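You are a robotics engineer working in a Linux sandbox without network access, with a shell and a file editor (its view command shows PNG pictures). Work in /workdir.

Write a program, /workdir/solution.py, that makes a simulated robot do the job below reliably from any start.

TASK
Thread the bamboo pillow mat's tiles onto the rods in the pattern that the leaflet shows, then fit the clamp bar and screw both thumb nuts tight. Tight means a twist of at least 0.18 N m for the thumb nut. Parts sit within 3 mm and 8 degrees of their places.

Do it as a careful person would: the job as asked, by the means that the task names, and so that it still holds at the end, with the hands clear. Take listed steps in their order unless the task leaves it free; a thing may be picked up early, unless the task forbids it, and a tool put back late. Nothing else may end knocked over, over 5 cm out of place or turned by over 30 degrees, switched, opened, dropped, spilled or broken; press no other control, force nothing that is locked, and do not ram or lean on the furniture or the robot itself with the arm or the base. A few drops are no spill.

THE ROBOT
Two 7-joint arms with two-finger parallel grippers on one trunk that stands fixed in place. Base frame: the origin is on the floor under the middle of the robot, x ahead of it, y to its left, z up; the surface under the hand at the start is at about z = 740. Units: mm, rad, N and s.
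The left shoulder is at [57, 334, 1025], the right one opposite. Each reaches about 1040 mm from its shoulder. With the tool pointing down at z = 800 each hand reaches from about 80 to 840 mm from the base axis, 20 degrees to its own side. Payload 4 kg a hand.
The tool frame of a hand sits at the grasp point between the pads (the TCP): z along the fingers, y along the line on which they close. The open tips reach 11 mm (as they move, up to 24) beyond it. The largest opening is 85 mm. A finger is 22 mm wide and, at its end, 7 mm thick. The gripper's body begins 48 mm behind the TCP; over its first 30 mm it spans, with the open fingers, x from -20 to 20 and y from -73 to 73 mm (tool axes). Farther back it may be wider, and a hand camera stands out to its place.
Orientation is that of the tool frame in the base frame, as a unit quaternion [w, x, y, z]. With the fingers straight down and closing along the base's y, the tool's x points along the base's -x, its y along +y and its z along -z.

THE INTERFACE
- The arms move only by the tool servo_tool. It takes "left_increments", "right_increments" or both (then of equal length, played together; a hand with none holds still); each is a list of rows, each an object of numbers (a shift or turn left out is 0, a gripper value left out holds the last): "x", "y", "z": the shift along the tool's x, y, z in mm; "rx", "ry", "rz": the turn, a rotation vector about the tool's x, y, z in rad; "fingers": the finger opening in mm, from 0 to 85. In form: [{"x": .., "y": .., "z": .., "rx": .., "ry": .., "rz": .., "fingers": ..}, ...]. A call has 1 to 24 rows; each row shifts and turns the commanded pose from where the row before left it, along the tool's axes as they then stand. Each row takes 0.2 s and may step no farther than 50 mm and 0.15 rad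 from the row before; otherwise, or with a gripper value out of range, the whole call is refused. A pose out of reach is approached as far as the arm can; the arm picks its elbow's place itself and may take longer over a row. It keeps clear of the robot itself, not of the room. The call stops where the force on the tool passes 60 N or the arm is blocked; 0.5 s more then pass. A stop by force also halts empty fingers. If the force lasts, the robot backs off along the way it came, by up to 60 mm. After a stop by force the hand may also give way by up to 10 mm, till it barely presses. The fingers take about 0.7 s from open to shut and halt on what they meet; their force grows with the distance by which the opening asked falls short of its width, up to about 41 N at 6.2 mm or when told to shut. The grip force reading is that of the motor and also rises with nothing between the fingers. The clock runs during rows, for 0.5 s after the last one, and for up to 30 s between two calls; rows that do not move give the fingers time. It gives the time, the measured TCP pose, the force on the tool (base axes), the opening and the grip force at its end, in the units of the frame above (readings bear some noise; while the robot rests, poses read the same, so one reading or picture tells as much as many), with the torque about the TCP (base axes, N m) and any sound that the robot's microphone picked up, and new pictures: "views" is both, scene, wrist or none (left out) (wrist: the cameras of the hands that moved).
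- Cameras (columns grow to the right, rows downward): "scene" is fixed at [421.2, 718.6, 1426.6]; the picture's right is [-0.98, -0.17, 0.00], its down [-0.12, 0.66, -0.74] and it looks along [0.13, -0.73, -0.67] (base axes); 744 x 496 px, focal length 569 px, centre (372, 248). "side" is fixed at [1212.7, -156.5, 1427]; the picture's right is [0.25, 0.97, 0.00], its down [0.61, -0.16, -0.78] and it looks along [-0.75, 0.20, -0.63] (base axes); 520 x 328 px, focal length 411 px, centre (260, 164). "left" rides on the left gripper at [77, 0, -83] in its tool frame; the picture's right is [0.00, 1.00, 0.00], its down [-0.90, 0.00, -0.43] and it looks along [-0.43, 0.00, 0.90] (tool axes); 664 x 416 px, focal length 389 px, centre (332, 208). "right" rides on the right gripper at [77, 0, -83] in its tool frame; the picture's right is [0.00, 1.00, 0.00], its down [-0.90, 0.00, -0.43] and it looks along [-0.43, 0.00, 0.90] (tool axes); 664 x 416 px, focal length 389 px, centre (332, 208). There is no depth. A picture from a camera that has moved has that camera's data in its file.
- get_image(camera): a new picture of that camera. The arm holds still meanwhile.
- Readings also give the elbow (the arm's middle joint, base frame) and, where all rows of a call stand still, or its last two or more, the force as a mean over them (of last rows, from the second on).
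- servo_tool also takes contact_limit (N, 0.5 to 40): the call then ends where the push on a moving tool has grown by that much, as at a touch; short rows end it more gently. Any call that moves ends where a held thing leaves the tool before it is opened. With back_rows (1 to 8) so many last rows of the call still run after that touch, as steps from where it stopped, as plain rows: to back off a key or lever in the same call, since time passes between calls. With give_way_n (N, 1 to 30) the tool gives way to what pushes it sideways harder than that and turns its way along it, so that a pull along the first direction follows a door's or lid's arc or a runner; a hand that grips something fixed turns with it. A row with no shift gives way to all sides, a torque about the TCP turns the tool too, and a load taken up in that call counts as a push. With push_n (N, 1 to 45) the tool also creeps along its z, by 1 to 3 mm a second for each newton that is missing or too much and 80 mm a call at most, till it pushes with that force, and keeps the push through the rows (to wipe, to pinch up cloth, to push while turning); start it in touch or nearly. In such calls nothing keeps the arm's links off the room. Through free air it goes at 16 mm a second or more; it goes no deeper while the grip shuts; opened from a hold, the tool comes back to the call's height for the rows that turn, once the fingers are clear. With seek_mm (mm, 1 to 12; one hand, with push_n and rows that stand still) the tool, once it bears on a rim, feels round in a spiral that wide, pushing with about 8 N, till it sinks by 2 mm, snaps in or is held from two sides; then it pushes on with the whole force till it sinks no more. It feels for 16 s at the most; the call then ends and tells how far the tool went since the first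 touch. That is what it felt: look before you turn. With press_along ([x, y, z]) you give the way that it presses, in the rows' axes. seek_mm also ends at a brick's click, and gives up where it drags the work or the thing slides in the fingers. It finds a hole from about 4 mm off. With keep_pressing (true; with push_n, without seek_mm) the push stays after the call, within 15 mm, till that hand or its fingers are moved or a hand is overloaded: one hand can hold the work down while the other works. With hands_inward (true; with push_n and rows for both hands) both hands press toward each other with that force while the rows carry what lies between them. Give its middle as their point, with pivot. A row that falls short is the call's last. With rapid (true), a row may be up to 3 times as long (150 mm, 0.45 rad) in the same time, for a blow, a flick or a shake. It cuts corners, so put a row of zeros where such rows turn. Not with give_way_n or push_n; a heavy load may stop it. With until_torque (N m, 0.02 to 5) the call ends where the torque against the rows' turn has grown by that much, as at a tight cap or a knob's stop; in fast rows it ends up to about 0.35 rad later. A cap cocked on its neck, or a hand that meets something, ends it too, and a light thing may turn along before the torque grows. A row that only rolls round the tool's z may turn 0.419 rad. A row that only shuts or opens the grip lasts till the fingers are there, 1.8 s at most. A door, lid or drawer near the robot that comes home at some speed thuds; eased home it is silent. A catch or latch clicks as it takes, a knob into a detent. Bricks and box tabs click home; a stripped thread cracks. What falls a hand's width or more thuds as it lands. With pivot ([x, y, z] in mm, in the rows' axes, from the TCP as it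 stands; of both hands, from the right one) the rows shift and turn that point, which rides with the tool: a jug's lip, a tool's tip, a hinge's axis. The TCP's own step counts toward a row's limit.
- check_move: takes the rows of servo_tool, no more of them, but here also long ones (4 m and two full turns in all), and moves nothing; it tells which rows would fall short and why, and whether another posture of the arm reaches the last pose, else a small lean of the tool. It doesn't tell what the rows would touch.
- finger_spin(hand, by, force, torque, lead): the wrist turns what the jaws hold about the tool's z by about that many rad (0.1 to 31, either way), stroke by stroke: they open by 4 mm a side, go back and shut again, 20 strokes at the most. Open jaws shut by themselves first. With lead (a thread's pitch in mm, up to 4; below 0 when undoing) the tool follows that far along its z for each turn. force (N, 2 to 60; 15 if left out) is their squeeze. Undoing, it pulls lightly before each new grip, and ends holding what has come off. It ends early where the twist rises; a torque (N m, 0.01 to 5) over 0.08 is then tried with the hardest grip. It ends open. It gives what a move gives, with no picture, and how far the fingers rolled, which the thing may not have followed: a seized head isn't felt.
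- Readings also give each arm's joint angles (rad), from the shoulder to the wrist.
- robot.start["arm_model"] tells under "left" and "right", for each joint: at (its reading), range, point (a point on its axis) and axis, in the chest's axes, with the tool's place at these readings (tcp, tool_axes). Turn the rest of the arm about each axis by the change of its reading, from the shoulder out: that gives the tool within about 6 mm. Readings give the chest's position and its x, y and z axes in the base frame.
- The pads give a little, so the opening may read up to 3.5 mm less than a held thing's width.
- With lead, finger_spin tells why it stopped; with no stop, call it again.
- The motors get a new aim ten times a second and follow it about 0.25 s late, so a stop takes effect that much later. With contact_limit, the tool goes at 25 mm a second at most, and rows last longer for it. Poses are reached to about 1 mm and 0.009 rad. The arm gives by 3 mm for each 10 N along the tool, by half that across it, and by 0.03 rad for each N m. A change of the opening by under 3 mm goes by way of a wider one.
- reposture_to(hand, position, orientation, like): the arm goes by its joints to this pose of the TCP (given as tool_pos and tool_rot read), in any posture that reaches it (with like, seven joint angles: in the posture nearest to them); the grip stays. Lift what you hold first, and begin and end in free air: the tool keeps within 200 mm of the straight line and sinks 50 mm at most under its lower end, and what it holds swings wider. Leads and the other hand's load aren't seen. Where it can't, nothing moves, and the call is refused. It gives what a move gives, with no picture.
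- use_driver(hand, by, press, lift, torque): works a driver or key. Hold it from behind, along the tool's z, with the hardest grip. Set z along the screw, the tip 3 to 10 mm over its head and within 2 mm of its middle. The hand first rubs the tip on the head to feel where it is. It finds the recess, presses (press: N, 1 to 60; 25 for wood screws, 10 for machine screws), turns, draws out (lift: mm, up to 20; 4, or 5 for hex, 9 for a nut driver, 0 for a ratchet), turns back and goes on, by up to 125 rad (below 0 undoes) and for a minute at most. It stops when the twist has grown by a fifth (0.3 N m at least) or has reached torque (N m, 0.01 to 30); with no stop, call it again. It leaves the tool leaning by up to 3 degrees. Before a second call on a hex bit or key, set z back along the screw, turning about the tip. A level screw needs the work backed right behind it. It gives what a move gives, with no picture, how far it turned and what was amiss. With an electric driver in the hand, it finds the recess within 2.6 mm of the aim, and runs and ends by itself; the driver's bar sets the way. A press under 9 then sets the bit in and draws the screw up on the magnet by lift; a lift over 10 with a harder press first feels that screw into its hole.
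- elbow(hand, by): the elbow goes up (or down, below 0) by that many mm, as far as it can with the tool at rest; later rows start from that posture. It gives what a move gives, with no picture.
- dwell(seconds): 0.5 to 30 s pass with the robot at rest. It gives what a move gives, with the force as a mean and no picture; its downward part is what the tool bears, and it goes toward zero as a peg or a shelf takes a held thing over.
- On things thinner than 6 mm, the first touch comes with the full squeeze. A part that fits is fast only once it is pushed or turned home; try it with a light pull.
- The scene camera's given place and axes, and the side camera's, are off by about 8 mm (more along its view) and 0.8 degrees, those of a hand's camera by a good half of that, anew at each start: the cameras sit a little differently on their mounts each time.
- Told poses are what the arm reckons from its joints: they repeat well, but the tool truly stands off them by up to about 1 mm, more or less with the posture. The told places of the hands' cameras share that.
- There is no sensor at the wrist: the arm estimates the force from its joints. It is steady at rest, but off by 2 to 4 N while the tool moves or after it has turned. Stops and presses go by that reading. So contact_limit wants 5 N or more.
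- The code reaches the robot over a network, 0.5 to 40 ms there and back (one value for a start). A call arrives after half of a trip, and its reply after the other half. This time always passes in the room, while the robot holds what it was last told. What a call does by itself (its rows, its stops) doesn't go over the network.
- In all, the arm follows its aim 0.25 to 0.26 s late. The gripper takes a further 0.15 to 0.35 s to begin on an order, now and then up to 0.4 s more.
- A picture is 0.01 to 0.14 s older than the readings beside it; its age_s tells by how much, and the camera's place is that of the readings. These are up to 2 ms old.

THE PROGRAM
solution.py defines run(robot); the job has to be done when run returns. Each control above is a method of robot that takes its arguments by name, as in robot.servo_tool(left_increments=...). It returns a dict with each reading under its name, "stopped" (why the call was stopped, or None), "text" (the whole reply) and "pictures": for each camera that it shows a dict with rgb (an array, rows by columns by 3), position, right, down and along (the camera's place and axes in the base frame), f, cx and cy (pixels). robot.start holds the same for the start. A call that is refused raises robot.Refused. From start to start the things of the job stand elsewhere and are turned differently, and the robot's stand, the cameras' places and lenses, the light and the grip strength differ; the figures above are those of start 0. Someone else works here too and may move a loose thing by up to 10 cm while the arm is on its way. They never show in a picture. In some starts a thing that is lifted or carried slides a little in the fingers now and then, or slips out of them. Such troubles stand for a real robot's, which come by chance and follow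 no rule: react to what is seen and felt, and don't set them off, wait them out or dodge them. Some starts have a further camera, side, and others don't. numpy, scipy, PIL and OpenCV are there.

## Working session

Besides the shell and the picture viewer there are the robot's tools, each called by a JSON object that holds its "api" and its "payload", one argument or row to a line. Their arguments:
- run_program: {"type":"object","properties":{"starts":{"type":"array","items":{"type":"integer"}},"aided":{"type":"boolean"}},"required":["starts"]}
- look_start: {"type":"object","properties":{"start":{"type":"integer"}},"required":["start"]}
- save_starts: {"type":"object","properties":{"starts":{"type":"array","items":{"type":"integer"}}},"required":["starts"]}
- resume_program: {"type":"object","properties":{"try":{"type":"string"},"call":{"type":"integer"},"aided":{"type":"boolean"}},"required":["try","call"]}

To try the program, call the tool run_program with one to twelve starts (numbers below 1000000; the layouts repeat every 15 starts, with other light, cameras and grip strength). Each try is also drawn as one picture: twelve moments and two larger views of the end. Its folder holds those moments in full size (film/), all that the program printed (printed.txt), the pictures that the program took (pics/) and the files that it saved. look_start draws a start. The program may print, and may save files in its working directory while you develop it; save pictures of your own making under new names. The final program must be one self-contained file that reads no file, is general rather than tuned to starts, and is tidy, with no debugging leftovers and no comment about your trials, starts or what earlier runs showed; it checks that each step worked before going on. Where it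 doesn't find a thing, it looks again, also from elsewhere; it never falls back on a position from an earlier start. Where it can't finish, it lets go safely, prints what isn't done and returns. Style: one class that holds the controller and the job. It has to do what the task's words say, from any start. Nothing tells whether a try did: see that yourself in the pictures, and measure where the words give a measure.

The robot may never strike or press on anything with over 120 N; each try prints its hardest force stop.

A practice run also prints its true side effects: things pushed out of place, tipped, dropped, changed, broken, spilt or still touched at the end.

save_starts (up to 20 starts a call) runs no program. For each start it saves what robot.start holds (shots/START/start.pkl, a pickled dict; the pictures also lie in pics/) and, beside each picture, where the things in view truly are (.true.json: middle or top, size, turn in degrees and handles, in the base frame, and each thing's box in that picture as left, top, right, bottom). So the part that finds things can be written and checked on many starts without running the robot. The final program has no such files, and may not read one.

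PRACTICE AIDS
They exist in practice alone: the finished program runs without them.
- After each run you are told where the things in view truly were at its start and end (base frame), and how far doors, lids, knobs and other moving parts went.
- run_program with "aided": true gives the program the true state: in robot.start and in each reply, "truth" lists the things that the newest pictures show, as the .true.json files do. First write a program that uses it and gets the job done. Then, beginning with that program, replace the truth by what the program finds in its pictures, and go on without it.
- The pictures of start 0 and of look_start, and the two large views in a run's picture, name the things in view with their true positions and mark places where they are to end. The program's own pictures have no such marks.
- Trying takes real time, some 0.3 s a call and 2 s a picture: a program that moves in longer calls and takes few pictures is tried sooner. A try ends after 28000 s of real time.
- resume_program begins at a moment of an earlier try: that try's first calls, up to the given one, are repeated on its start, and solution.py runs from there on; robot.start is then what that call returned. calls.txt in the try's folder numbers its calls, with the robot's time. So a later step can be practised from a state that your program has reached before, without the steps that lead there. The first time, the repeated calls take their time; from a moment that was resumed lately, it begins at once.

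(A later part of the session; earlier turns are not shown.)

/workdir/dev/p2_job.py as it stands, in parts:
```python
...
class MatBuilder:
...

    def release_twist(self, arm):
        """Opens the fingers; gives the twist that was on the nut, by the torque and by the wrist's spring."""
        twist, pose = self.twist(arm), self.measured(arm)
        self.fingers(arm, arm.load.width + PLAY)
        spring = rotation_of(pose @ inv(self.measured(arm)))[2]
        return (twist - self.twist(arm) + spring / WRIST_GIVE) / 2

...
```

{"api": "run_program", "payload": {
  "starts": [30,31,32,35,36,38,39,51,42,44,48,41]
}}

```text
start 30: the program ran to its end; ended at 1068 s after 492 calls; force stops 0; side effects: none; picture: runs/020_start30/film.png
truly, at the start (base frame, mm): threading block middle [529.0, 65.0, 820.0], turned -95.0 degrees; bamboo tile middle [713.0, 95.0, 755.0], turned -107.0 degrees; bamboo tile middle [358.0, -79.0, 755.0], turned 144.0 degrees; bamboo tile middle [681.0, 244.0, 755.0], turned 40.0 degrees; half tile middle [567.0, -119.0, 755.0], turned -54.0 degrees; bamboo tile middle [428.0, 121.0, 755.0], turned 154.0 degrees; bamboo tile middle [571.0, 251.0, 755.0], turned -46.0 degrees; bamboo tile middle [713.0, -281.0, 755.0], turned 55.0 degrees; half tile middle [611.0, 125.0, 755.0], turned 68.0 degrees; bamboo tile middle [613.0, 330.0, 755.0], turned -2.0 degrees; bamboo tile middle [625.0, 20.0, 755.0], turned -109.0 degrees; bamboo tile middle [642.0, -58.0, 755.0], turned -94.0 degrees; half tile middle [652.0, -172.0, 755.0], turned 72.0 degrees; bamboo tile middle [376.0, 17.0, 755.0], turned -109.0 degrees; bamboo tile middle [518.0, -259.0, 755.0], turned -166.0 degrees; bamboo tile middle [400.0, 255.0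, 755.0], turned -113.0 degrees
truly, at the end (base frame, mm): threading block middle [529.0, 65.0, 820.0], turned -95.0 degrees; bamboo tile middle [532.0, 104.0, 861.0], turned -95.0 degrees; bamboo tile middle [530.0, 78.0, 771.0], turned 85.0 degrees; bamboo tile middle [525.0, 26.0, 831.0], turned -95.0 degrees; half tile middle [536.0, 143.0, 801.0], turned 86.0 degrees; bamboo tile middle [523.0, 1.0, 861.0], turned 85.0 degrees; bamboo tile middle [527.0, 53.0, 801.0], turned -95.0 degrees; bamboo tile middle [525.0, 27.0, 771.0], turned 85.0 degrees; half tile middle [536.0, 142.0, 861.0], turned 85.0 degrees; bamboo tile middle [524.0, 0.0, 801.0], turned -94.0 degrees; bamboo tile middle [532.0, 103.0, 801.0], turned -95.0 degrees; bamboo tile middle [527.0, 53.0, 861.0], turned -95.0 degrees; half tile middle [522.0, -13.0, 771.0], turned 86.0 degrees; bamboo tile middle [535.0, 129.0, 831.0], turned -95.0 degrees; bamboo tile middle [534.0, 129.0, 771.0], turned -96.0 degrees; bamboo tile middle [530.0, 79.0, 831.0], turned -95.0 degrees
The mat is built and both nuts are tight.

start 31: the program ran to its end; ended at 1045 s after 471 calls; force stops 0; side effects: none; picture: runs/020_start31/film.png
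truly, at the start (base frame, mm): threading block middle [541.0, -38.0, 820.0], turned -88.0 degrees; bamboo tile middle [440.0, -13.0, 755.0], turned 114.0 degrees; bamboo tile middle [492.0, -384.0, 755.0], turned -171.0 degrees; bamboo tile middle [607.0, 137.0, 755.0], turned 17.0 degrees; half tile middle [724.0, -141.0, 755.0], turned -66.0 degrees; bamboo tile middle [621.0, -76.0, 755.0], turned -69.0 degrees; bamboo tile middle [525.0, 191.0, 755.0], turned -157.0 degrees; bamboo tile middle [497.0, -193.0, 755.0], turned -80.0 degrees; half tile middle [639.0, 58.0, 755.0], turned -126.0 degrees; bamboo tile middle [767.0, 296.0, 755.0], turned -117.0 degrees; bamboo tile middle [414.0, -262.0, 755.0], turned 148.0 degrees; bamboo tile middle [443.0, -155.0, 755.0], turned -37.0 degrees; half tile middle [794.0, -338.0, 755.0], turned 114.0 degrees; bamboo tile middle [489.0, 133.0, 755.0], turned 175.0 degrees; bamboo tile middle [685.0, 150.0, 755.0], turned 73.0 degrees; bamboo tile middle [337.0, 129.0, 755.0], turned -170.0 degrees
truly, at the end (base frame, mm): threading block middle [540.0, -38.0, 820.0], turned -88.0 degrees; bamboo tile middle [543.0, -102.0, 801.0], turned 92.0 degrees; bamboo tile middle [540.0, -50.0, 801.0], turned -88.0 degrees; bamboo tile middle [542.0, -76.0, 771.0], turned -88.0 degrees; half tile middle [544.0, -116.0, 831.0], turned 92.0 degrees; bamboo tile middle [543.0, -102.0, 861.0], turned -88.0 degrees; bamboo tile middle [540.0, -25.0, 771.0], turned 92.0 degrees; bamboo tile middle [538.0, 27.0, 831.0], turned -88.0 degrees; half tile middle [537.0, 41.0, 801.0], turned 90.0 degrees; bamboo tile middle [541.0, -50.0, 861.0], turned 92.0 degrees; bamboo tile middle [539.0, -24.0, 831.0], turned -88.0 degrees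; bamboo tile middle [541.0, -76.0, 831.0], turned 92.0 degrees; half tile middle [537.0, 40.0, 861.0], turned -88.0 degrees; bamboo tile middle [538.0, 28.0, 771.0], turned 90.0 degrees; bamboo tile middle [539.0, 1.0, 861.0], turned 92.0 degrees; bamboo tile middle [539.0, 1.0, 801.0], turned 91.0 degrees
The mat is built and both nuts are tight.

start 32: the program ran to its end; ended at 1112 s after 498 calls; force stops 0; side effects: none; picture: runs/020_start32/film.png
truly, at the start (base frame, mm): threading block middle [513.0, -65.0, 820.0], turned -5.0 degrees; bamboo tile middle [640.0, -375.0, 755.0], turned -46.0 degrees; bamboo tile middle [694.0, -275.0, 755.0], turned 132.0 degrees; bamboo tile middle [802.0, 223.0, 755.0], turned 166.0 degrees; half tile middle [639.0, -225.0, 755.0], turned 67.0 degrees; bamboo tile middle [751.0, 0.0, 755.0], turned -68.0 degrees; bamboo tile middle [644.0, 204.0, 755.0], turned -78.0 degrees; bamboo tile middle [679.0, -179.0, 755.0], turned 92.0 degrees; half tile middle [561.0, 196.0, 755.0], turned 26.0 degrees; bamboo tile middle [776.0, 104.0, 755.0], turned 173.0 degrees; bamboo tile middle [468.0, -414.0, 755.0], turned 54.0 degrees; bamboo tile middle [638.0, -310.0, 755.0], turned -83.0 degrees; half tile middle [615.0, -179.0, 755.0], turned 136.0 degrees; bamboo tile middle [449.0, 69.0, 755.0], turned 88.0 degrees; bamboo tile middle [456.0, -276.0, 755.0], turned 14.0 degrees; bamboo tile middle [880.0, 221.0, 755.0], turned 12.0 degrees
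truly, at the end (base frame, mm): threading block middle [514.0, -65.0, 820.0], turned -5.0 degrees; bamboo tile middle [553.0, -69.0, 771.0], turned -7.0 degrees; bamboo tile middle [475.0, -62.0, 801.0], turned 175.0 degrees; bamboo tile middle [474.0, -62.0, 861.0], turned 175.0 degrees; half tile middle [591.0, -72.0, 771.0], turned -5.0 degrees; bamboo tile middle [501.0, -64.0, 831.0], turned -5.0 degrees; bamboo tile middle [527.0, -67.0, 801.0], turned -5.0 degrees; bamboo tile middle [450.0, -59.0, 831.0], turned -5.0 degrees; half tile middle [591.0, -72.0, 831.0], turned -5.0 degrees; bamboo tile middle [527.0, -66.0, 861.0], turned 175.0 degrees; bamboo tile middle [501.0, -64.0, 771.0], turned -4.0 degrees; bamboo tile middle [553.0, -69.0, 831.0], turned 175.0 degrees; half tile middle [437.0, -57.0, 801.0], turned -175.0 degrees; bamboo tile middle [578.0, -71.0, 801.0], turned 177.0 degrees; bamboo tile middle [449.0, -60.0, 771.0], turned -3.0 degrees; bamboo tile middle [578.0, -71.0, 861.0], turned -5.0 degrees
The mat is built and both nuts are tight.

start 35: the program ran to its end; ended at 1206 s after 548 calls; force stops 0; side effects: none; picture: runs/020_start35/film.png
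truly, at the start (base frame, mm): threading block middle [556.0, -28.0, 820.0], turned -87.0 degrees; bamboo tile middle [433.0, -95.0, 755.0], turned 24.0 degrees; bamboo tile middle [707.0, -193.0, 755.0], turned -59.0 degrees; bamboo tile middle [660.0, -49.0, 755.0], turned -100.0 degrees; half tile middle [406.0, -278.0, 755.0], turned -167.0 degrees; bamboo tile middle [571.0, 199.0, 755.0], turned -133.0 degrees; bamboo tile middle [750.0, 306.0, 755.0], turned -114.0 degrees; bamboo tile middle [486.0, -225.0, 755.0], turned -13.0 degrees; half tile middle [657.0, 212.0, 755.0], turned 12.0 degrees; bamboo tile middle [717.0, 54.0, 755.0], turned -161.0 degrees; bamboo tile middle [717.0, -22.0, 755.0], turned 159.0 degrees; bamboo tile middle [563.0, -317.0, 755.0], turned -107.0 degrees; half tile middle [465.0, -302.0, 755.0], turned 137.0 degrees; bamboo tile middle [644.0, 76.0, 755.0], turned 168.0 degrees; bamboo tile middle [484.0, -79.0, 755.0], turned -80.0 degrees; bamboo tile middle [642.0, 294.0, 755.0], turned -94.0 degrees
truly, at the end (base frame, mm): threading block middle [556.0, -28.0, 820.0], turned -87.0 degrees; bamboo tile middle [553.0, 36.0, 771.0], turned 92.0 degrees; bamboo tile middle [556.0, -15.0, 771.0], turned 92.0 degrees; bamboo tile middle [553.0, 36.0, 831.0], turned -88.0 degrees; half tile middle [559.0, -105.0, 771.0], turned -87.0 degrees; bamboo tile middle [554.0, 10.0, 801.0], turned 92.0 degrees; bamboo tile middle [556.0, -16.0, 831.0], turned 92.0 degrees; bamboo tile middle [558.0, -67.0, 771.0], turned 92.0 degrees; half tile middle [559.0, -107.0, 831.0], turned -88.0 degrees; bamboo tile middle [554.0, 11.0, 861.0], turned 92.0 degrees; bamboo tile middle [559.0, -93.0, 861.0], turned 92.0 degrees; bamboo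 tile middle [557.0, -67.0, 831.0], turned -88.0 degrees; half tile middle [553.0, 50.0, 801.0], turned -89.0 degrees; bamboo tile middle [558.0, -92.0, 801.0], turned 93.0 degrees; bamboo tile middle [556.0, -41.0, 861.0], turned -88.0 degrees; bamboo tile middle [557.0, -41.0, 801.0], turned -87.0 degrees
The mat is built and both nuts are tight.

start 36: the program ran to its end; ended at 1029 s after 475 calls; force stops 0; side effects: none; picture: runs/020_start36/film.png
truly, at the start (base frame, mm): threading block middle [726.0, 104.0, 820.0], turned 163.0 degrees; bamboo tile middle [584.0, -177.0, 755.0], turned -137.0 degrees; bamboo tile middle [596.0, 3.0, 755.0], turned 10.0 degrees; bamboo tile middle [832.0, 297.0, 755.0], turned 34.0 degrees; half tile middle [608.0, -93.0, 755.0], turned -67.0 degrees; bamboo tile middle [680.0, 229.0, 755.0], turned 142.0 degrees; bamboo tile middle [761.0, 251.0, 755.0], turned -171.0 degrees; bamboo tile middle [702.0, -140.0, 755.0], turned -7.0 degrees; half tile middle [563.0, 388.0, 755.0], turned 25.0 degrees; bamboo tile middle [460.0, 309.0, 755.0], turned 99.0 degrees; bamboo tile middle [795.0, -74.0, 755.0], turned 90.0 degrees; bamboo tile middle [706.0, -2.0, 755.0], turned 175.0 degrees; half tile middle [498.0, -103.0, 755.0], turned -8.0 degrees; bamboo tile middle [531.0, -46.0, 755.0], turned -3.0 degrees; bamboo tile middle [722.0, -82.0, 755.0], turned -71.0 degrees; bamboo tile middle [497.0, 222.0, 755.0], turned -158.0 degrees
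truly, at the end (base frame, mm): threading block middle [726.0, 104.0, 820.0], turned 163.0 degrees; bamboo tile middle [715.0, 108.0, 861.0], turned -17.0 degrees; bamboo tile middle [714.0, 108.0, 801.0], turned -17.0 degrees; bamboo tile middle [789.0, 85.0, 831.0], turned -17.0 degrees; half tile middle [801.0, 82.0, 861.0], turned -17.0 degrees; bamboo tile middle [764.0, 92.0, 801.0], turned 163.0 degrees; bamboo tile middle [738.0, 101.0, 771.0], turned 164.0 degrees; bamboo tile middle [764.0, 92.0, 861.0], turned -17.0 degrees; half tile middle [801.0, 81.0, 801.0], turned -15.0 degrees; bamboo tile middle [689.0, 116.0, 771.0], turned 162.0 degrees; bamboo tile middle [665.0, 124.0, 861.0], turned -17.0 degrees; bamboo tile middle [789.0, 85.0, 771.0], turned 162.0 degrees; half tile middle [652.0, 126.0, 831.0], turned -18.0 degrees; bamboo tile middle [664.0, 124.0, 801.0], turned -17.0 degrees; bamboo tile middle [689.0, 116.0, 831.0], turned -17.0 degrees; bamboo tile middle [739.0, 100.0, 831.0], turned 162.0 degrees
Stopped: the clamp bar could not be fitted.
Not done: the clamp bar, the thumb nut by the red mark, the other thumb nut.

start 38: the program ran to its end; ended at 1124 s after 516 calls; force stops 0; side effects: none; picture: runs/020_start38/film.png
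truly, at the start (base frame, mm): threading block middle [581.0, 17.0, 820.0], turned -87.0 degrees; bamboo tile middle [508.0, -191.0, 755.0], turned 22.0 degrees; bamboo tile middle [662.0, -133.0, 755.0], turned 74.0 degrees; bamboo tile middle [494.0, 271.0, 755.0], turned -57.0 degrees; half tile middle [694.0, -7.0, 755.0], turned 18.0 degrees; bamboo tile middle [493.0, 104.0, 755.0], turned -40.0 degrees; bamboo tile middle [407.0, 96.0, 755.0], turned -88.0 degrees; bamboo tile middle [779.0, -253.0, 755.0], turned -159.0 degrees; half tile middle [608.0, 253.0, 755.0], turned -92.0 degrees; bamboo tile middle [671.0, 128.0, 755.0], turned -40.0 degrees; bamboo tile middle [477.0, -405.0, 755.0], turned 115.0 degrees; bamboo tile middle [524.0, -271.0, 755.0], turned -170.0 degrees; half tile middle [509.0, -58.0, 755.0], turned 99.0 degrees; bamboo tile middle [349.0, 63.0, 755.0], turned -127.0 degrees; bamboo tile middle [362.0, -36.0, 755.0], turned 22.0 degrees; bamboo tile middle [418.0, 10.0, 755.0], turned -5.0 degrees
truly, at the end (base frame, mm): threading block middle [580.0, 17.0, 820.0], turned -87.0 degrees; bamboo tile middle [583.0, -47.0, 801.0], turned 92.0 degrees; bamboo tile middle [580.0, 4.0, 801.0], turned 93.0 degrees; bamboo tile middle [582.0, -22.0, 771.0], turned -87.0 degrees; half tile middle [584.0, -60.0, 831.0], turned 92.0 degrees; bamboo tile middle [583.0, -47.0, 861.0], turned -87.0 degrees; bamboo tile middle [579.0, 30.0, 771.0], turned -87.0 degrees; bamboo tile middle [580.0, 3.0, 861.0], turned -87.0 degrees; half tile middle [576.0, 94.0, 801.0], turned -88.0 degrees; bamboo tile middle [577.0, 82.0, 771.0], turned -87.0 degrees; bamboo tile middle [579.0, 31.0, 831.0], turned -87.0 degrees; bamboo tile middle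 [578.0, 81.0, 831.0], turned -88.0 degrees; half tile middle [577.0, 94.0, 861.0], turned 92.0 degrees; bamboo tile middle [578.0, 55.0, 861.0], turned -87.0 degrees; bamboo tile middle [582.0, -21.0, 831.0], turned 93.0 degrees; bamboo tile middle [578.0, 55.0, 801.0], turned -87.0 degrees
The mat is built and both nuts are tight.

start 39: the program ran to its end; ended at 1160 s after 496 calls; force stops 0; side effects: none; picture: runs/020_start39/film.png
truly, at the start (base frame, mm): threading block middle [643.0, 7.0, 820.0], turned -93.0 degrees; bamboo tile middle [505.0, 37.0, 755.0], turned 163.0 degrees; bamboo tile middle [824.0, -174.0, 755.0], turned -109.0 degrees; bamboo tile middle [528.0, 195.0, 755.0], turned -164.0 degrees; half tile middle [569.0, -117.0, 755.0], turned 85.0 degrees; bamboo tile middle [930.0, 288.0, 755.0], turned 117.0 degrees; bamboo tile middle [633.0, 242.0, 755.0], turned 150.0 degrees; bamboo tile middle [674.0, -182.0, 755.0], turned 177.0 degrees; half tile middle [430.0, 13.0, 755.0], turned 18.0 degrees; bamboo tile middle [643.0, 333.0, 755.0], turned -31.0 degrees; bamboo tile middle [423.0, -149.0, 755.0], turned 55.0 degrees; bamboo tile middle [832.0, -70.0, 755.0], turned 142.0 degrees; half tile middle [689.0, -355.0, 755.0], turned 27.0 degrees; bamboo tile middle [796.0, 60.0, 755.0], turned -141.0 degrees; bamboo tile middle [502.0, -41.0, 755.0], turned 166.0 degrees; bamboo tile middle [791.0, 187.0, 755.0], turned -106.0 degrees
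truly, at the end (base frame, mm): threading block middle [644.0, 7.0, 820.0], turned -93.0 degrees; bamboo tile middle [647.0, 72.0, 831.0], turned 87.0 degrees; bamboo tile middle [642.0, -6.0, 801.0], turned -93.0 degrees; bamboo tile middle [641.0, -32.0, 831.0], turned 87.0 degrees; half tile middle [640.0, -71.0, 831.0], turned 87.0 degrees; bamboo tile middle [639.0, -58.0, 861.0], turned 87.0 degrees; bamboo tile middle [645.0, 20.0, 771.0], turned 87.0 degrees; bamboo tile middle [642.0, -33.0, 771.0], turned -94.0 degrees; half tile middle [648.0, 86.0, 801.0], turned -93.0 degrees; bamboo tile middle [647.0, 72.0, 771.0], turned -92.0 degrees; bamboo tile middle [645.0, 46.0, 801.0], turned 87.0 degrees; bamboo tile middle [643.0, -6.0, 861.0], turned 87.0 degrees; half tile middle [639.0, -72.0, 771.0], turned 84.0 degrees; bamboo tile middle [646.0, 46.0, 861.0], turned -93.0 degrees; bamboo tile middle [640.0, -58.0, 801.0], turned -92.0 degrees; bamboo tile middle [645.0, 19.0, 831.0], turned 87.0 degrees
The mat is built and both nuts are tight.

start 51: the program ran to its end; ended at 1234 s after 618 calls; force stops 0; side effects: none; picture: runs/020_start51/film.png
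truly, at the start (base frame, mm): threading block middle [726.0, 104.0, 820.0], turned 163.0 degrees; bamboo tile middle [584.0, -177.0, 755.0], turned -137.0 degrees; bamboo tile middle [596.0, 3.0, 755.0], turned 10.0 degrees; bamboo tile middle [832.0, 297.0, 755.0], turned 34.0 degrees; half tile middle [608.0, -93.0, 755.0], turned -67.0 degrees; bamboo tile middle [680.0, 229.0, 755.0], turned 142.0 degrees; bamboo tile middle [761.0, 251.0, 755.0], turned -171.0 degrees; bamboo tile middle [702.0, -140.0, 755.0], turned -7.0 degrees; half tile middle [563.0, 388.0, 755.0], turned 25.0 degrees; bamboo tile middle [460.0, 309.0, 755.0], turned 99.0 degrees; bamboo tile middle [795.0, -74.0, 755.0], turned 90.0 degrees; bamboo tile middle [706.0, -2.0, 755.0], turned 175.0 degrees; half tile middle [498.0, -103.0, 755.0], turned -8.0 degrees; bamboo tile middle [531.0, -46.0, 755.0], turned -3.0 degrees; bamboo tile middle [722.0, -82.0, 755.0], turned -71.0 degrees; bamboo tile middle [497.0, 222.0, 755.0], turned -158.0 degrees
truly, at the end (base frame, mm): threading block middle [725.0, 105.0, 820.0], turned 163.0 degrees; bamboo tile middle [714.0, 109.0, 861.0], turned -17.0 degrees; bamboo tile middle [713.0, 108.0, 801.0], turned -17.0 degrees; bamboo tile middle [788.0, 86.0, 831.0], turned -17.0 degrees; half tile middle [800.0, 82.0, 861.0], turned -17.0 degrees; bamboo tile middle [738.0, 101.0, 771.0], turned 163.0 degrees; bamboo tile middle [762.0, 93.0, 801.0], turned 163.0 degrees; bamboo tile middle [763.0, 93.0, 861.0], turned -17.0 degrees; half tile middle [800.0, 81.0, 801.0], turned -16.0 degrees; bamboo tile middle [689.0, 116.0, 771.0], turned 163.0 degrees; bamboo tile middle [663.0, 124.0, 861.0], turned -18.0 degrees; bamboo tile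 middle [788.0, 85.0, 771.0], turned 161.0 degrees; half tile middle [651.0, 128.0, 831.0], turned -17.0 degrees; bamboo tile middle [664.0, 124.0, 801.0], turned -18.0 degrees; bamboo tile middle [688.0, 116.0, 831.0], turned -17.0 degrees; bamboo tile middle [739.0, 101.0, 831.0], turned 163.0 degrees
The mat is built and both nuts are tight.

start 42: the program ran to its end; ended at 1200 s after 572 calls; force stops 0; side effects: none; picture: runs/020_start42/film.png
truly, at the start (base frame, mm): threading block middle [681.0, 36.0, 820.0], turned -91.0 degrees; bamboo tile middle [876.0, -144.0, 755.0], turned -160.0 degrees; bamboo tile middle [503.0, -261.0, 755.0], turned 134.0 degrees; bamboo tile middle [661.0, 369.0, 755.0], turned 150.0 degrees; half tile middle [555.0, -150.0, 755.0], turned -165.0 degrees; bamboo tile middle [562.0, 67.0, 755.0], turned 73.0 degrees; bamboo tile middle [762.0, 327.0, 755.0], turned -65.0 degrees; bamboo tile middle [604.0, -200.0, 755.0], turned 47.0 degrees; half tile middle [761.0, 228.0, 755.0], turned -168.0 degrees; bamboo tile middle [498.0, 106.0, 755.0], turned -5.0 degrees; bamboo tile middle [581.0, -24.0, 755.0], turned -171.0 degrees; bamboo tile middle [876.0, 60.0, 755.0], turned -18.0 degrees; half tile middle [751.0, -103.0, 755.0], turned -11.0 degrees; bamboo tile middle [557.0, 226.0, 755.0], turned 164.0 degrees; bamboo tile middle [570.0, -89.0, 755.0], turned -110.0 degrees; bamboo tile middle [447.0, 295.0, 755.0], turned -18.0 degrees
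truly, at the end (base frame, mm): threading block middle [681.0, 36.0, 820.0], turned -91.0 degrees; bamboo tile middle [681.0, 22.0, 861.0], turned -92.0 degrees; bamboo tile middle [680.0, -29.0, 861.0], turned -92.0 degrees; bamboo tile middle [680.0, -3.0, 771.0], turned 89.0 degrees; half tile middle [679.0, -43.0, 771.0], turned -94.0 degrees; bamboo tile middle [681.0, 23.0, 801.0], turned 89.0 degrees; bamboo tile middle [682.0, 49.0, 771.0], turned -91.0 degrees; bamboo tile middle [680.0, -30.0, 801.0], turned 89.0 degrees; half tile middle [679.0, -43.0, 831.0], turned 88.0 degrees; bamboo tile middle [682.0, 100.0, 831.0], turned -92.0 degrees; bamboo tile middle [681.0, 48.0, 831.0], turned 89.0 degrees; bamboo tile middle [682.0, 75.0, 861.0], turned -92.0 degrees; half tile middle [683.0, 114.0, 861.0], turned 88.0 degrees; bamboo tile middle [683.0, 100.0, 771.0], turned 88.0 degrees; bamboo tile middle [680.0, -4.0, 831.0], turned -91.0 degrees; bamboo tile middle [682.0, 75.0, 801.0], turned -91.0 degrees
The mat is built and both nuts are tight.

start 44: the program ran to its end; ended at 1386 s after 650 calls; force stops 0; side effects: none; picture: runs/020_start44/film.png
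truly, at the start (base frame, mm): threading block middle [648.0, -240.0, 820.0], turned -88.0 degrees; bamboo tile middle [747.0, -467.0, 755.0], turned -72.0 degrees; bamboo tile middle [523.0, -217.0, 755.0], turned 126.0 degrees; bamboo tile middle [616.0, -41.0, 755.0], turned 38.0 degrees; half tile middle [696.0, -87.0, 755.0], turned 74.0 degrees; bamboo tile middle [628.0, -93.0, 755.0], turned -168.0 degrees; bamboo tile middle [670.0, -27.0, 755.0], turned 89.0 degrees; bamboo tile middle [872.0, -363.0, 755.0], turned -20.0 degrees; half tile middle [601.0, 115.0, 755.0], turned 137.0 degrees; bamboo tile middle [436.0, 125.0, 755.0], turned 35.0 degrees; bamboo tile middle [528.0, -424.0, 755.0], turned -16.0 degrees; bamboo tile middle [817.0, -58.0, 755.0], turned 71.0 degrees; half tile middle [587.0, -488.0, 755.0], turned 68.0 degrees; bamboo tile middle [541.0, 63.0, 755.0], turned 13.0 degrees; bamboo tile middle [802.0, -267.0, 755.0], turned 53.0 degrees; bamboo tile middle [783.0, 145.0, 755.0], turned 115.0 degrees
truly, at the end (base frame, mm): threading block middle [648.0, -240.0, 820.0], turned -88.0 degrees; bamboo tile middle [650.0, -305.0, 801.0], turned 90.0 degrees; bamboo tile middle [648.0, -253.0, 801.0], turned -86.0 degrees; bamboo tile middle [646.0, -176.0, 771.0], turned 91.0 degrees; half tile middle [650.0, -317.0, 771.0], turned 92.0 degrees; bamboo tile middle [648.0, -228.0, 831.0], turned -88.0 degrees; bamboo tile middle [647.0, -201.0, 801.0], turned 92.0 degrees; bamboo tile middle [647.0, -201.0, 861.0], turned 92.0 degrees; half tile middle [649.0, -317.0, 831.0], turned -89.0 degrees; bamboo tile middle [646.0, -175.0, 831.0], turned 92.0 degrees; bamboo tile middle [647.0, -227.0, 771.0], turned 91.0 degrees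; bamboo tile middle [648.0, -252.0, 861.0], turned -89.0 degrees; half tile middle [646.0, -161.0, 801.0], turned 92.0 degrees; bamboo tile middle [649.0, -279.0, 771.0], turned 91.0 degrees; bamboo tile middle [649.0, -278.0, 831.0], turned 92.0 degrees; bamboo tile middle [649.0, -304.0, 861.0], turned 92.0 degrees
The mat is built and both nuts are tight.

start 48: the program ran to its end; ended at 1086 s after 486 calls; force stops 0; side effects: none; picture: runs/020_start48/film.png
truly, at the start (base frame, mm): threading block middle [589.0, -62.0, 820.0], turned -171.0 degrees; bamboo tile middle [721.0, -337.0, 755.0], turned 17.0 degrees; bamboo tile middle [835.0, -266.0, 755.0], turned 42.0 degrees; bamboo tile middle [646.0, 133.0, 755.0], turned -177.0 degrees; half tile middle [669.0, 87.0, 755.0], turned -127.0 degrees; bamboo tile middle [798.0, 120.0, 755.0], turned -65.0 degrees; bamboo tile middle [559.0, 42.0, 755.0], turned 99.0 degrees; bamboo tile middle [614.0, -172.0, 755.0], turned -66.0 degrees; half tile middle [706.0, 164.0, 755.0], turned 86.0 degrees; bamboo tile middle [542.0, 253.0, 755.0], turned 166.0 degrees; bamboo tile middle [692.0, -212.0, 755.0], turned -113.0 degrees; bamboo tile middle [768.0, -216.0, 755.0], turned -42.0 degrees; half tile middle [542.0, -221.0, 755.0], turned -69.0 degrees; bamboo tile middle [477.0, 72.0, 755.0], turned -27.0 degrees; bamboo tile middle [500.0, -172.0, 755.0], turned 85.0 degrees; bamboo tile middle [866.0, 281.0, 755.0], turned -32.0 degrees
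truly, at the end (base frame, mm): threading block middle [590.0, -62.0, 820.0], turned -171.0 degrees; bamboo tile middle [654.0, -52.0, 771.0], turned 9.0 degrees; bamboo tile middle [577.0, -64.0, 801.0], turned 9.0 degrees; bamboo tile middle [629.0, -56.0, 861.0], turned -171.0 degrees; half tile middle [513.0, -73.0, 831.0], turned -171.0 degrees; bamboo tile middle [603.0, -60.0, 831.0], turned 8.0 degrees; bamboo tile middle [628.0, -55.0, 801.0], turned 9.0 degrees; bamboo tile middle [551.0, -67.0, 771.0], turned 9.0 degrees; half tile middle [512.0, -74.0, 771.0], turned -168.0 degrees; bamboo tile middle [653.0, -53.0, 831.0], turned -171.0 degrees; bamboo tile middle [603.0, -60.0, 771.0], turned -172.0 degrees; bamboo tile middle [577.0, -64.0, 861.0], turned 9.0 degrees; half tile middle [667.0, -50.0, 801.0], turned -174.0 degrees; bamboo tile middle [551.0, -68.0, 831.0], turned 9.0 degrees; bamboo tile middle [525.0, -71.0, 801.0], turned -171.0 degrees; bamboo tile middle [526.0, -72.0, 861.0], turned 9.0 degrees
The mat is built and both nuts are tight.

start 41: the program ran to its end; ended at 1073 s after 475 calls; force stops 0; side effects: none; picture: runs/020_start41/film.png
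truly, at the start (base frame, mm): threading block middle [403.0, 28.0, 820.0], turned -159.0 degrees; bamboo tile middle [674.0, 81.0, 755.0], turned 5.0 degrees; bamboo tile middle [445.0, -245.0, 755.0], turned 42.0 degrees; bamboo tile middle [603.0, 263.0, 755.0], turned 49.0 degrees; half tile middle [578.0, -7.0, 755.0], turned -127.0 degrees; bamboo tile middle [408.0, 204.0, 755.0], turned 122.0 degrees; bamboo tile middle [447.0, 382.0, 755.0], turned -88.0 degrees; bamboo tile middle [619.0, -218.0, 755.0], turned -139.0 degrees; half tile middle [385.0, 361.0, 755.0], turned 145.0 degrees; bamboo tile middle [727.0, 410.0, 755.0], turned -79.0 degrees; bamboo tile middle [779.0, -125.0, 755.0], turned 115.0 degrees; bamboo tile middle [801.0, -200.0, 755.0], turned 103.0 degrees; half tile middle [569.0, -55.0, 755.0], turned -179.0 degrees; bamboo tile middle [412.0, 146.0, 755.0], turned 156.0 degrees; bamboo tile middle [597.0, 44.0, 755.0], turned -145.0 degrees; bamboo tile middle [704.0, -67.0, 755.0], turned -172.0 degrees
truly, at the end (base frame, mm): threading block middle [403.0, 28.0, 820.0], turned -159.0 degrees; bamboo tile middle [464.0, 51.0, 771.0], turned 19.0 degrees; bamboo tile middle [390.0, 23.0, 801.0], turned 20.0 degrees; bamboo tile middle [365.0, 15.0, 831.0], turned 20.0 degrees; half tile middle [330.0, 2.0, 831.0], turned -160.0 degrees; bamboo tile middle [414.0, 32.0, 771.0], turned -159.0 degrees; bamboo tile middle [439.0, 42.0, 801.0], turned 24.0 degrees; bamboo tile middle [341.0, 6.0, 801.0], turned -159.0 degrees; half tile middle [330.0, 2.0, 771.0], turned -160.0 degrees; bamboo tile middle [439.0, 43.0, 861.0], turned 20.0 degrees; bamboo tile middle [341.0, 6.0, 861.0], turned -160.0 degrees; bamboo tile middle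 [391.0, 24.0, 861.0], turned -160.0 degrees; half tile middle [476.0, 55.0, 861.0], turned -160.0 degrees; bamboo tile middle [366.0, 15.0, 771.0], turned -159.0 degrees; bamboo tile middle [463.0, 51.0, 831.0], turned -160.0 degrees; bamboo tile middle [415.0, 33.0, 831.0], turned -160.0 degrees
The mat is built and both nuts are tight.
```

```bash
cd /workdir && python3 dev/brief.py 020 | sed -E 's/ n[0-9]+\.[0-9]*//g; s/ (tighten|fasten|start_nut):True//g; s/release_twist/tw/g; s/^(## \S+).{20,100}\] \|/\1/' | cut -c1-1700
```

```text
## 020_start30 [33]g R T939 seek[0.0,-0.4,-79.7] off | [48]l R | [60]d R | [73]l R | [86]g R0.20 LOAD(T 0.61 0.76 [-0.6, -0.0, -1.9] 24.0) T939 seek[-0.8,-0.5,-46.8] off | [100]d R | [113]d L | [126]l L LOAD(T 0.56 0.93 [-0.0, 0.2, -3.6] -11.0) | [139]g L-0.20 LOAD(T 0.66 0.88 [-0.1, -0.2, -2.3] 13.0) T942 seek[-2.4,1.3,-80.2] off | [152]l L T887 | [166]d L | [178]l L | [191]g L0.35 | [203]l L | [215]l R | [228]d R T940 seek[-0.2,-0.9,-53.9] | [241]b L | [263]n L T921 h153.0 h153.0 stroke:L 0 5.24 tw:0.40 | [354]n R T922 h153.9 h153.9 stroke:R 0 5.24 tw:0.31 stroke:R 0 5.24 tw:0.31 stroke:R 0 5.24 tw:0.38 | END  [] t 1067.5 real 2367
## 020_start31 [32]g L T939 off | [46]l L | [58]d L | [71]l L | [84]g L | [97]d L | [110]d R | [123]l R T939 seek[-0.4,-0.9,-79.3] off | [137]g R | [151]l R | [163]d R | [176]l R | [189]g R0.20 | [203]l L | [216]l L0.20 T887 | [230]d R0.35 | [243]b R | [255]n R T922 h154.2 h154.2 stroke:R 0 5.24 tw:0.52 | [349]n R T922 h153.8 h153.8 stroke:R 0 5.24 tw:0.29 stroke:R 0 5.24 tw:0.49 stroke:R 0 5.24 tw:0.36 | END  [] t 1044.6 real 2380
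## 020_start32 [32]g R T940 seek[-2.1,-0.4,-80.3] off | [46]l R | [59]d R | [71]l R | [83]g R | [95]d R | [107]d L | [120]l L | [132]g L LOAD(T 0.35 0.85 [0.8, -0.4, -2.6] -5.0) T941 seek[-1.0,-0.6,-79.5] off | [146]l R | [159]d L0.35 T925 seek[-0.9,0.1,-70.9] | [173]l R T901 | [187]g L T939 seek[-2.5,0.6,-54.8] | [201]l L0.20 LOAD(T 0.58 0.82 [-0.3, 0.8, -4.5] -3.0) | [216]l L0.20 | [229]d L0.50 T936 seek[-1.6,0.8,-0.1] | [243]b R0.35s0.25 T932 seek[-0.6,-0.1,-24.0] | [258]n R T922 h154.3 h154.3 stroke:R 0 5.24 tw:0.30 | [357]n R T923 h154.9 h154.9 stroke:L 0 5.24 tw:0.30 stroke:L 0 5.24 tw:0.24 tw:0.32 stroke:L 0 5.24 tw:0.32 | END  [] t 1112.3 real 2559
## 020_start35 [38]g R T940 off | [51]l R T940 off | [65]d R | [79]l R | [91]g R T940 seek[0.3,-0.2,-80.1] off | [105]d L | [120]d L LOAD(T 0.75 0.86 [-0.3, -0.4, -2.2] 9.0) | [133]l L T942 seek[-0.9,0.6,-80.5] off | [147]g L T939 seek[-0.7,0.4,-58.2] off | [161]l R | [174]d L T856 | [190]l R | [203]g L | [217]l L0.20 o | [230]l L0.35s0.25 LOAD(T 0.65 0.81 [-4.2, -0.5, -3.7] 73.0) T929 seek[1.3,2.6,-23.1] T905 | [247]d L0.20 STOP(the held thing left the ) go:False line_up:None seated:False L0.20 | [276]b L pick:False L pick:False L o o | [303]n L T928 h160.1 seek[-0.6,0.4,-6.0] h154.1 stroke:L 0 5.24 tw:0.26 tw:0.21 tw:0.30 | [411]n R T922 h154.2 h154.2 stroke:R 0 5.24 tw:0.25 tw:0.43 stroke:R 0 5.24 tw:0.31 stroke:R 0 5.24 tw:0.30 | END  [] t 1206.3 real 2535
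## 020_start36 [32]g L | [44]l L0.35 LOAD(T 0.43 0.83 [-0.9, 0.2, -2.8] 7.0) | [56]d L0.20 T888 | [69]l L LOAD(T 0.75 0.87 [1.7, 0.5, 1.0] -14.0) | [82]g L0.35 T937 seek[0.0,0.8,-79.5] off | [96]d L0.35 T924 off | [109]d L0.20 | [122]l L T941 seek[-0.4,0.8,-80.0] off | [136]g L | [149]l L0.35 | [161]d L0.20 T871 | [174]l L0.35 | [187]g L0.35 LOAD(T 0.68 0.83 [-1.6, -0.6, 1.1] 1.0) | [200]l L0.35 | [213]l R-0.55 T925 seek[-2.7,1.4,-42.1] | [228]d R0.50s-0.25 T939 seek[-3.0,1.4,-54.4] | [241]b L0.20 STOP(the held thing left the ) go:False line_up:None seated:False search:False s0*6 NOPLAN s0*6 NOPLAN*14 L0.20 L0.20 search:{part L0.20 STOP(the held thing left the ) go:False line_up:None seated:False L+relay pick:False L+relay pick:False L+relay pick:False L+relay drag:False pick:False L+relay drag:False pick:False L+relay drag:False pick:False L+relay drag:False pick:False L+relay drag:False pick:False L+relay drag:False pick:False L+relay drag:False pick:False L+relay drag:False pick:False L+relay drag:False pick:False L+relay drag:False pick:False | END  by the red mark', 'the other thumb nut'] t 1029.1 real 1489
## 020_start38 [40]g L LOAD(T 0.55 0.75 [1.8, -0.8, 1.0] -7.0) | [53]l L STOP(the held thing left the ) T934 line_up:None | [65]d L | [77]l L | [89]g L | [101]d L T926 seek[-0.1,0.6,-66.6] off | [114]d R | [127]l R LOAD(T 0.58 0.93 [0.7, 0.1, -2.8] 9.0) | [140]g R0.20 | [152]l R | [165]d R | [179]l R | [191]g R-0.20+relay T779 sd R | [216]l R | [229]l R0.35 | [241]d R | [254]b R | [266]n L T929 h161.3 seek[0.3,2.1,-7.4] h153.9 stroke:L 0 5.24 tw:0.47 | [373]n L pick:False L pick:False L T928 h160.3 seek[-0.2,0.2,-0.2] h154.2 stroke:L 0 5.24 tw:0.37 stroke:L 0 5.24 tw:0.39 stroke:L 0 5.24 tw:0.37 | END  [] t 1123.6 real 2513
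## 020_start39 [35]g R | [48]l L | [61]d L | [74]l R | [87]g L | [100]d L T870 | [114]d R0.50 LOAD(T 0.36 0.87 [1.2, -0.4, -3.6] -6.0) | [127]l R T939 off | [141]g R | [154]l L | [167]d L0.50s-0.25 LOAD(T 0.53 0.91 [-0.3, -1.2, -3.7] -9.0) | [181]l L0.20 LOAD(T 0.54 0.93 [0.5, -1.3, -2.6] 3.0) | [193]g L | [206]l R0.50 | [219]l L0.50 | [232]d L0.95s0.25+relay T770 sd R | [257]b R0.50s0.25 LOAD(T 0.62 0.90 [0.7, 0.3, -1.8] -5.0) | [270]n L T923 h154.3 h154.3 stroke:L 0 5.24 tw:0.42 | [373]n R LOAD(T 0.64 0.91 [-0.2, 0.0, -2.0] 0.0) T931 h161.0 seek[-0.8,1.7,-6.8] h154.3 stroke:R 0 5.24 tw:0.35 stroke:L 0 5.24 o tw:0.41 stroke:R 0 5.24 tw:0.35 | END  [] t 1159.5 real 2541
## 020_start41 [33]g L T940 seek[-1.0,0.2,-79.6] off | [46]l L T941 seek[0.6,2.1,-80.1] off | [60]d L b0.56 find_block:None T925 off T855 | [79]l L T929 seek[-1.7,-1.6,-80.1] off | [92]g L | [105]d L LOAD(T 0.65 0.80 [1.7, -0.1, 1.5] -5.0) | [118]d R T889 | [132]l R T942 seek[0.7,0.3,-79.8] off | [146]g R | [158]l R T890 | [171]d R0.20 T872 | [185]l L LOAD(T 0.75 0.85 [-0.0, 0.3, -2.1] 4.0) T890 | [200]g L T939 seek[-0.1,0.2,-53.3] | [214]l L | [227]l R0.35s0.50 LOAD(T 0.67 0.85 [0.4, 0.5, -1.7] -1.0) | [241]d R0.50s-0.50 LOAD(T 0.31 0.83 [-1.4, 0.6, -1.8] -20.0) T938 off | [254]b L | [267]n L T922 h153.9 h153.9 stroke:L 0 5.24 o tw:0.26 tw:0.34 | [366]n R T922 h154.6 h154.6 stroke:R 0 5.24 tw:0.32 stroke:R 0 5.24 tw:0.43 stroke:R 0 5.24 tw:0.36 o | END  [] t 1073.1 real 2401
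## 020_start42 [32]g R0.20 | [46]l L T940 seek[-0.1,0.9,-79.6] off | [60]d L0.20 | [72]l L0.35 | [85]g L | [97]d L | [109]d L0.20 | [121]l R0.20 | [134]g L0.50 | [147]l L T941 seek[-0.3,0.6,-80.4] off | [160]d L0.35 | [172]l L0.35 STOP(the held thing left the ) go:False line_up:None o seated:False R0.35 | [198]g R0.20+relay sd L T940 seek[-0.4,2.3,-54.3] | [226]l L0.50 LOAD(T 0.53 0.87 [0.6, 0.6, -5.4] 12.0) | [241]l R0.50 | [254]d R0.20 | [268]b L0.50s0.25 | [281]n L0.20 T929 h160.2 seek[0.7,1.3,-6.9] h153.3 stroke:L 0 4.71 tw:0.10 tw:0.36 | [396]n R0.20 o T922 h154.0 h154.0 stroke:R 0.20 2.62 tw:0.58 stroke:L 0 4.71 o tw:0.52 stroke:R 0.20 2.62 o tw:0.13 tw:0.54 o | END  [] t 1199.8 real 2619
## 020_start44 [33]g R | [46]l R T941 seek[-0.4,3.2,-80.4] off | [59]d R | [71]l R T927 seek[0.3,-1.8,-76.4] off | [84]g R T941 seek[0.1,2.0,-79.8] off | [97]d R | [110]d R T899 | [124]l R | [139]g R | [153]l R STOP(the held thing left the ) go:False line_up:None seated:False R | [206]d R0.20s-0.25 | [219]l R0.20 | [232]g R0.20 | [246]l R0.35 STOP(the held thing left the ) go:False line_up:None seated:False R0.35 | [284]l R-0.55 | [298]d L0.20+relay sd R STOP(the held thing left the ) go:False line_up:None seated:False R | [355]b R0.35 | [367]n R STOP(the held thing left the ) go:False line_up:None start_nut:False L0.35 STOP(the held thing left the ) go:False line_up:None start_nut:False o L0.35 T923 h153.8 h153.8 stroke:R 0 5.24 tw:0.33 | [488]n R+relay LOAD(T 0.54 0.67 [0.5, 1.6, 2.7] 0.0) sd R0.95+relay sd R T929 h161.3 seek[0.6,-1.2,-6.8] h154.5 stroke:R 0 5.24 tw:0.27 stroke:R 0 5.24 tw:0.30 stroke:R 0 5.24 tw:0.29 | END  [] t 1386.0 real 2776
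## 020_start48 [43]g L | [55]l R | [68]d R T925 seek[-0.6,-0.3,-79.6] off | [82]l R T927 seek[-0.9,-0.1,-79.4] off | [95]g R | [107]d R | [119]d R0.35 pick:False R0.35 | [137]l R | [149]g L | [163]l L0.20 | [175]d L0.35 | [188]l L | [200]g L0.35 | [212]l L0.20 | [224]l R0.20 T926 seek[-0.8,-0.3,-40.0] | [239]d L0.50 T937 seek[-1.5,-0.2,-54.3] | [253]b L0.50 | [266]n L0.20 T922 h153.6 h153.6 stroke:R 0 5.24 tw:0.45 | [355]n R T928 h160.9 seek[0.4,1.7,-6.9] h154.1 stroke:R 0 5.24 tw:0.39 stroke:R 0 5.24 tw:0.19 tw:0.44 stroke:R 0 5.24 tw:0.49 | END  [] t 1085.6 real 2452
## 020_start51 [34]g L | [46]l L0.35 | [58]d L0.20 | [70]l L | [83]g L0.35 LOAD(T 0.69 0.90 [0.9, 0.6, 1.6] -10.0) | [96]d L0.35 | [109]d L0.20 | [122]l L T942 off | [136]g L | [149]l L0.35 | [161]d L0.20 | [174]l L0.35 | [186]g L0.35 | [198]l L0.35 | [211]l R-0.55 T922 seek[-0.5,-0.2,-40.3] | [226]d R0.50s-0.25 T937 seek[-3.6,-1.3,-54.4] | [239]b L0.20 T930 seek[-0.7,0.2,-6.8] LOAD(T 0.30 0.70 [0.3, 0.4, -1.2] -115.0) line_up:None T771 sd L0.20 o | [272]n L0.35 T931 h162.7 seek[0.2,-1.5,-6.9] h155.8 stroke:L 0.50 1.57 o o tw:0.58 | [480]n R0.35 o T929 h160.5 seek[-1.5,-0.9,-7.0] h153.4 stroke:L 0 5.24 o o o tw:0.17 tw:0.54 stroke:L 0.50 1.57 tw:0.22 tw:0.47 stroke:L 0 5.24 tw:0.38 | END  [] t 1234.5 real 3297
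```

```bash
cd /workdir && sed -n '/install bar/,$p' runs/020_start36/log.txt | cut -c1-260 | head -70
```

```text
[241] == install bar:the clamp bar t 545.3 real 838
[241]   plan -> {part={kind=bar pose=<445.5 108.9 740.3 y141.7> score=1.85 misses=0} tool=<446.1 108.4 768.2 y141.7> tilt=0.20 skew=0 width=16 opening=26.00 arm=L cost=1.31 spot=None} 
[248]    STOPPED row 8 (left hand): the held thing left the tool
[248]   go L <725.4 104.7 948.9 y-17.4> None -> False 
[248]   line_up L bar:the clamp bar -> None 
[265]   seated L bar:the clamp bar 2 -> False 
[287]   search f [ 612.9   14.6 1046.8] 10 -> False 
[289]   strays bar [710.1  47.6 740. ] 0.50 -> [] 
[291]   strays bar [746.4 162.  740. ] 0.50 -> [] 
[293]   strays bar [710.1  47.6 740. ] 1.90 -> [] 
[295]   strays bar [746.4 162.  740. ] 1.90 -> [] 
[297]   strays bar [710.1  47.6 740. ] -1.40 -> [] 
[299]   strays bar [746.4 162.  740. ] -1.40 -> [] 
[299]   plan -> None 
[302]   strays bar [710.1  47.6 740. ] 0.50 -> [] 
[304]   strays bar [746.4 162.  740. ] 0.50 -> [] 
[306]   strays bar [710.1  47.6 740. ] 1.90 -> [] 
[308]   strays bar [746.4 162.  740. ] 1.90 -> [] 
[310]   strays bar [710.1  47.6 740. ] -1.40 -> [] 
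[312]   strays bar [746.4 162.  740. ] -1.40 -> [] 
[312]   plan -> None 
[315]   plan -> None 
[317]   plan -> None 
[319]   plan -> None 
[321]   plan -> None 
[323]   plan -> None 
[325]   plan -> None 
[327]   plan -> None 
[329]   plan -> None 
[331]   plan -> None 
[334]   plan -> None 
[337]   plan -> None 
[339]   plan -> None 
[342]   plan -> None 
[345]   plan -> {part={kind=bar pose=<452.4 117.0 741.4 y139.7> score=1.86 misses=0} tool=<453.0 116.5 769.0 y139.7> tilt=0.20 skew=0 width=16 opening=26.00 arm=L cost=1.06 spot=None} 
[345]   plan -> {part={kind=bar pose=<452.4 117.0 741.4 y139.7> score=1.86 misses=0} tool=<453.0 116.5 769.0 y139.7> tilt=0.20 skew=0 width=16 opening=26.00 arm=L cost=1.06 spot=None} 
[345]   search f [713.4 200.4 976.4] -> {part={kind=bar pose=<452.4 117.0 741.4 y139.7> score=1.86 misses=0} tool=<453.0 116.5 769.0 y139.7> tilt=0.20 skew=0 width=16 opening=26.00 arm=L cost=1.06 spot=None} 
[345]   plan -> {part={kind=bar pose=<452.4 117.0 741.4 y139.7> score=1.86 misses=0} tool=<453.0 116.5 769.0 y139.7> tilt=0.20 skew=0 width=16 opening=26.00 arm=L cost=1.06 spot=None} 
[351]    STOPPED row 12 (left hand): the held thing left the tool
[351]    extra servo_tool {'heard': 'thud'}
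[351]   go L <725.4 104.8 948.6 y-17.3> None -> False 
[351]   line_up L bar:the clamp bar -> None 
[363]   seated L bar:the clamp bar 2 -> False 
[383]   search f [ 612.5   13.5 1046.7] 10 -> True 
[383]   plan -> {part={kind=bar pose=<482.9 144.9 747.7 y158.9> score=1.42 misses=0} tool=<485.1 150.5 774.3 y-21.1> tilt=0 skew=0 width=12 opening=22.00 arm=L spot={part={kind=bar pose=<482.2 94.1 740.0 y0.0> score=1.50 misses=0} pose=<482.2 91.9 745.6 y0.0> 
[389]   pick -> False 
[389]   search f [484.4 152.9 779.5] 10 -> True 
[389]   plan -> {part={kind=bar pose=<481.6 146.5 752.3 y158.9> score=1.51 misses=1} tool=<483.8 152.1 778.8 y-21.1> tilt=0 skew=0 width=12 opening=22.00 arm=L spot={part={kind=bar pose=<482.2 94.1 740.0 y0.0> score=1.50 misses=0} pose=<482.2 91.9 745.6 y0.0> 
[396]   pick -> False 
[396]   search f [487.  148.7 782.4] 10 -> True 
[396]   plan -> {part={kind=bar pose=<484.3 142.8 755.8 y158.8> score=1.74 misses=2} tool=<486.5 148.4 782.4 y-21.2> tilt=0 skew=0 width=12 opening=22.00 arm=L spot={part={kind=bar pose=<482.2 94.1 740.0 y0.0> score=1.50 misses=0} pose=<482.2 91.9 745.6 y0.0> 
[403]   pick -> False 
[403]   search f [489.1 147.6 785. ] 10 -> True 
[403]   plan -> {part={kind=bar pose=<486.6 141.6 758.2 y158.8> score=1.81 misses=3} tool=<488.8 147.2 785.0 y-21.2> tilt=0 skew=0 width=12 opening=22.00 arm=L spot={part={kind=bar pose=<482.2 94.1 740.0 y0.0> score=1.50 misses=0} pose=<482.2 91.9 745.6 y0.0> 
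[403]   drag [488.8 147.2 758.1] {kind=bar pose=<486.6 141.6 758.2 y158.8> score=1.81 misses=3} -> False cpu 7
[410]   pick -> False 
[410]   search f [490.6 146.7 785.9] 10 -> True 
[410]   plan -> {part={kind=bar pose=<487.9 141.4 759.4 y158.7> score=1.83 misses=4} tool=<490.1 147.0 786.4 y-21.3> tilt=0 skew=0 width=12 opening=22.00 arm=L spot={part={kind=bar pose=<482.2 94.1 740.0 y0.0> score=1.50 misses=0} pose=<482.2 91.9 745.6 y0.0> 
[410]   drag [490.1 147.  759.4] {kind=bar pose=<487.9 141.4 759.4 y158.7> score=1.83 misses=4} -> False cpu 7
[417]   pick -> False 
[417]   search f [490.5 146.9 787. ] 10 -> True 
[417]   plan -> {part={kind=bar pose=<487.9 141.1 760.0 y158.8> score=1.85 misses=5} tool=<490.0 146.7 787.0 y-21.3> tilt=0 skew=0 width=12 opening=22.00 arm=L spot={part={kind=bar pose=<482.2 94.1 740.0 y0.0> score=1.50 misses=0} pose=<482.2 91.9 745.6 y0.0> 
[417]   drag [490.  146.7 760. ] {kind=bar pose=<487.9 141.1 760.0 y158.8> score=1.85 misses=5} -> False cpu 6
[424]   pick -> False 
[424]   search f [490.7 147.2 786.3] 10 -> True 
[424]   plan -> {part={kind=bar pose=<488.5 141.0 760.4 y158.8> score=1.84 misses=6} tool=<490.6 146.6 787.5 y-21.2> tilt=0 skew=0 width=12 opening=22.00 arm=L spot={part={kind=bar pose=<482.2 94.1 740.0 y0.0> score=1.50 misses=0} pose=<482.2 91.9 745.6 y0.0> 
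[424]   drag [490.6 146.6 760.4] {kind=bar pose=<488.5 141.0 760.4 y158.8> score=1.84 misses=6} -> False cpu 6
[431]   pick -> False 
[431]   search f [491.1 146.7 787.4] 10 -> True 
[431]   plan -> {part={kind=bar pose=<489.0 140.8 760.6 y158.7> score=1.86 misses=7} tool=<491.1 146.4 787.7 y-21.3> tilt=0 skew=0 width=12 opening=22.00 arm=L spot={part={kind=bar pose=<482.2 94.1 740.0 y0.0> score=1.50 misses=0} pose=<482.2 91.9 745.6 y0.0> 
```

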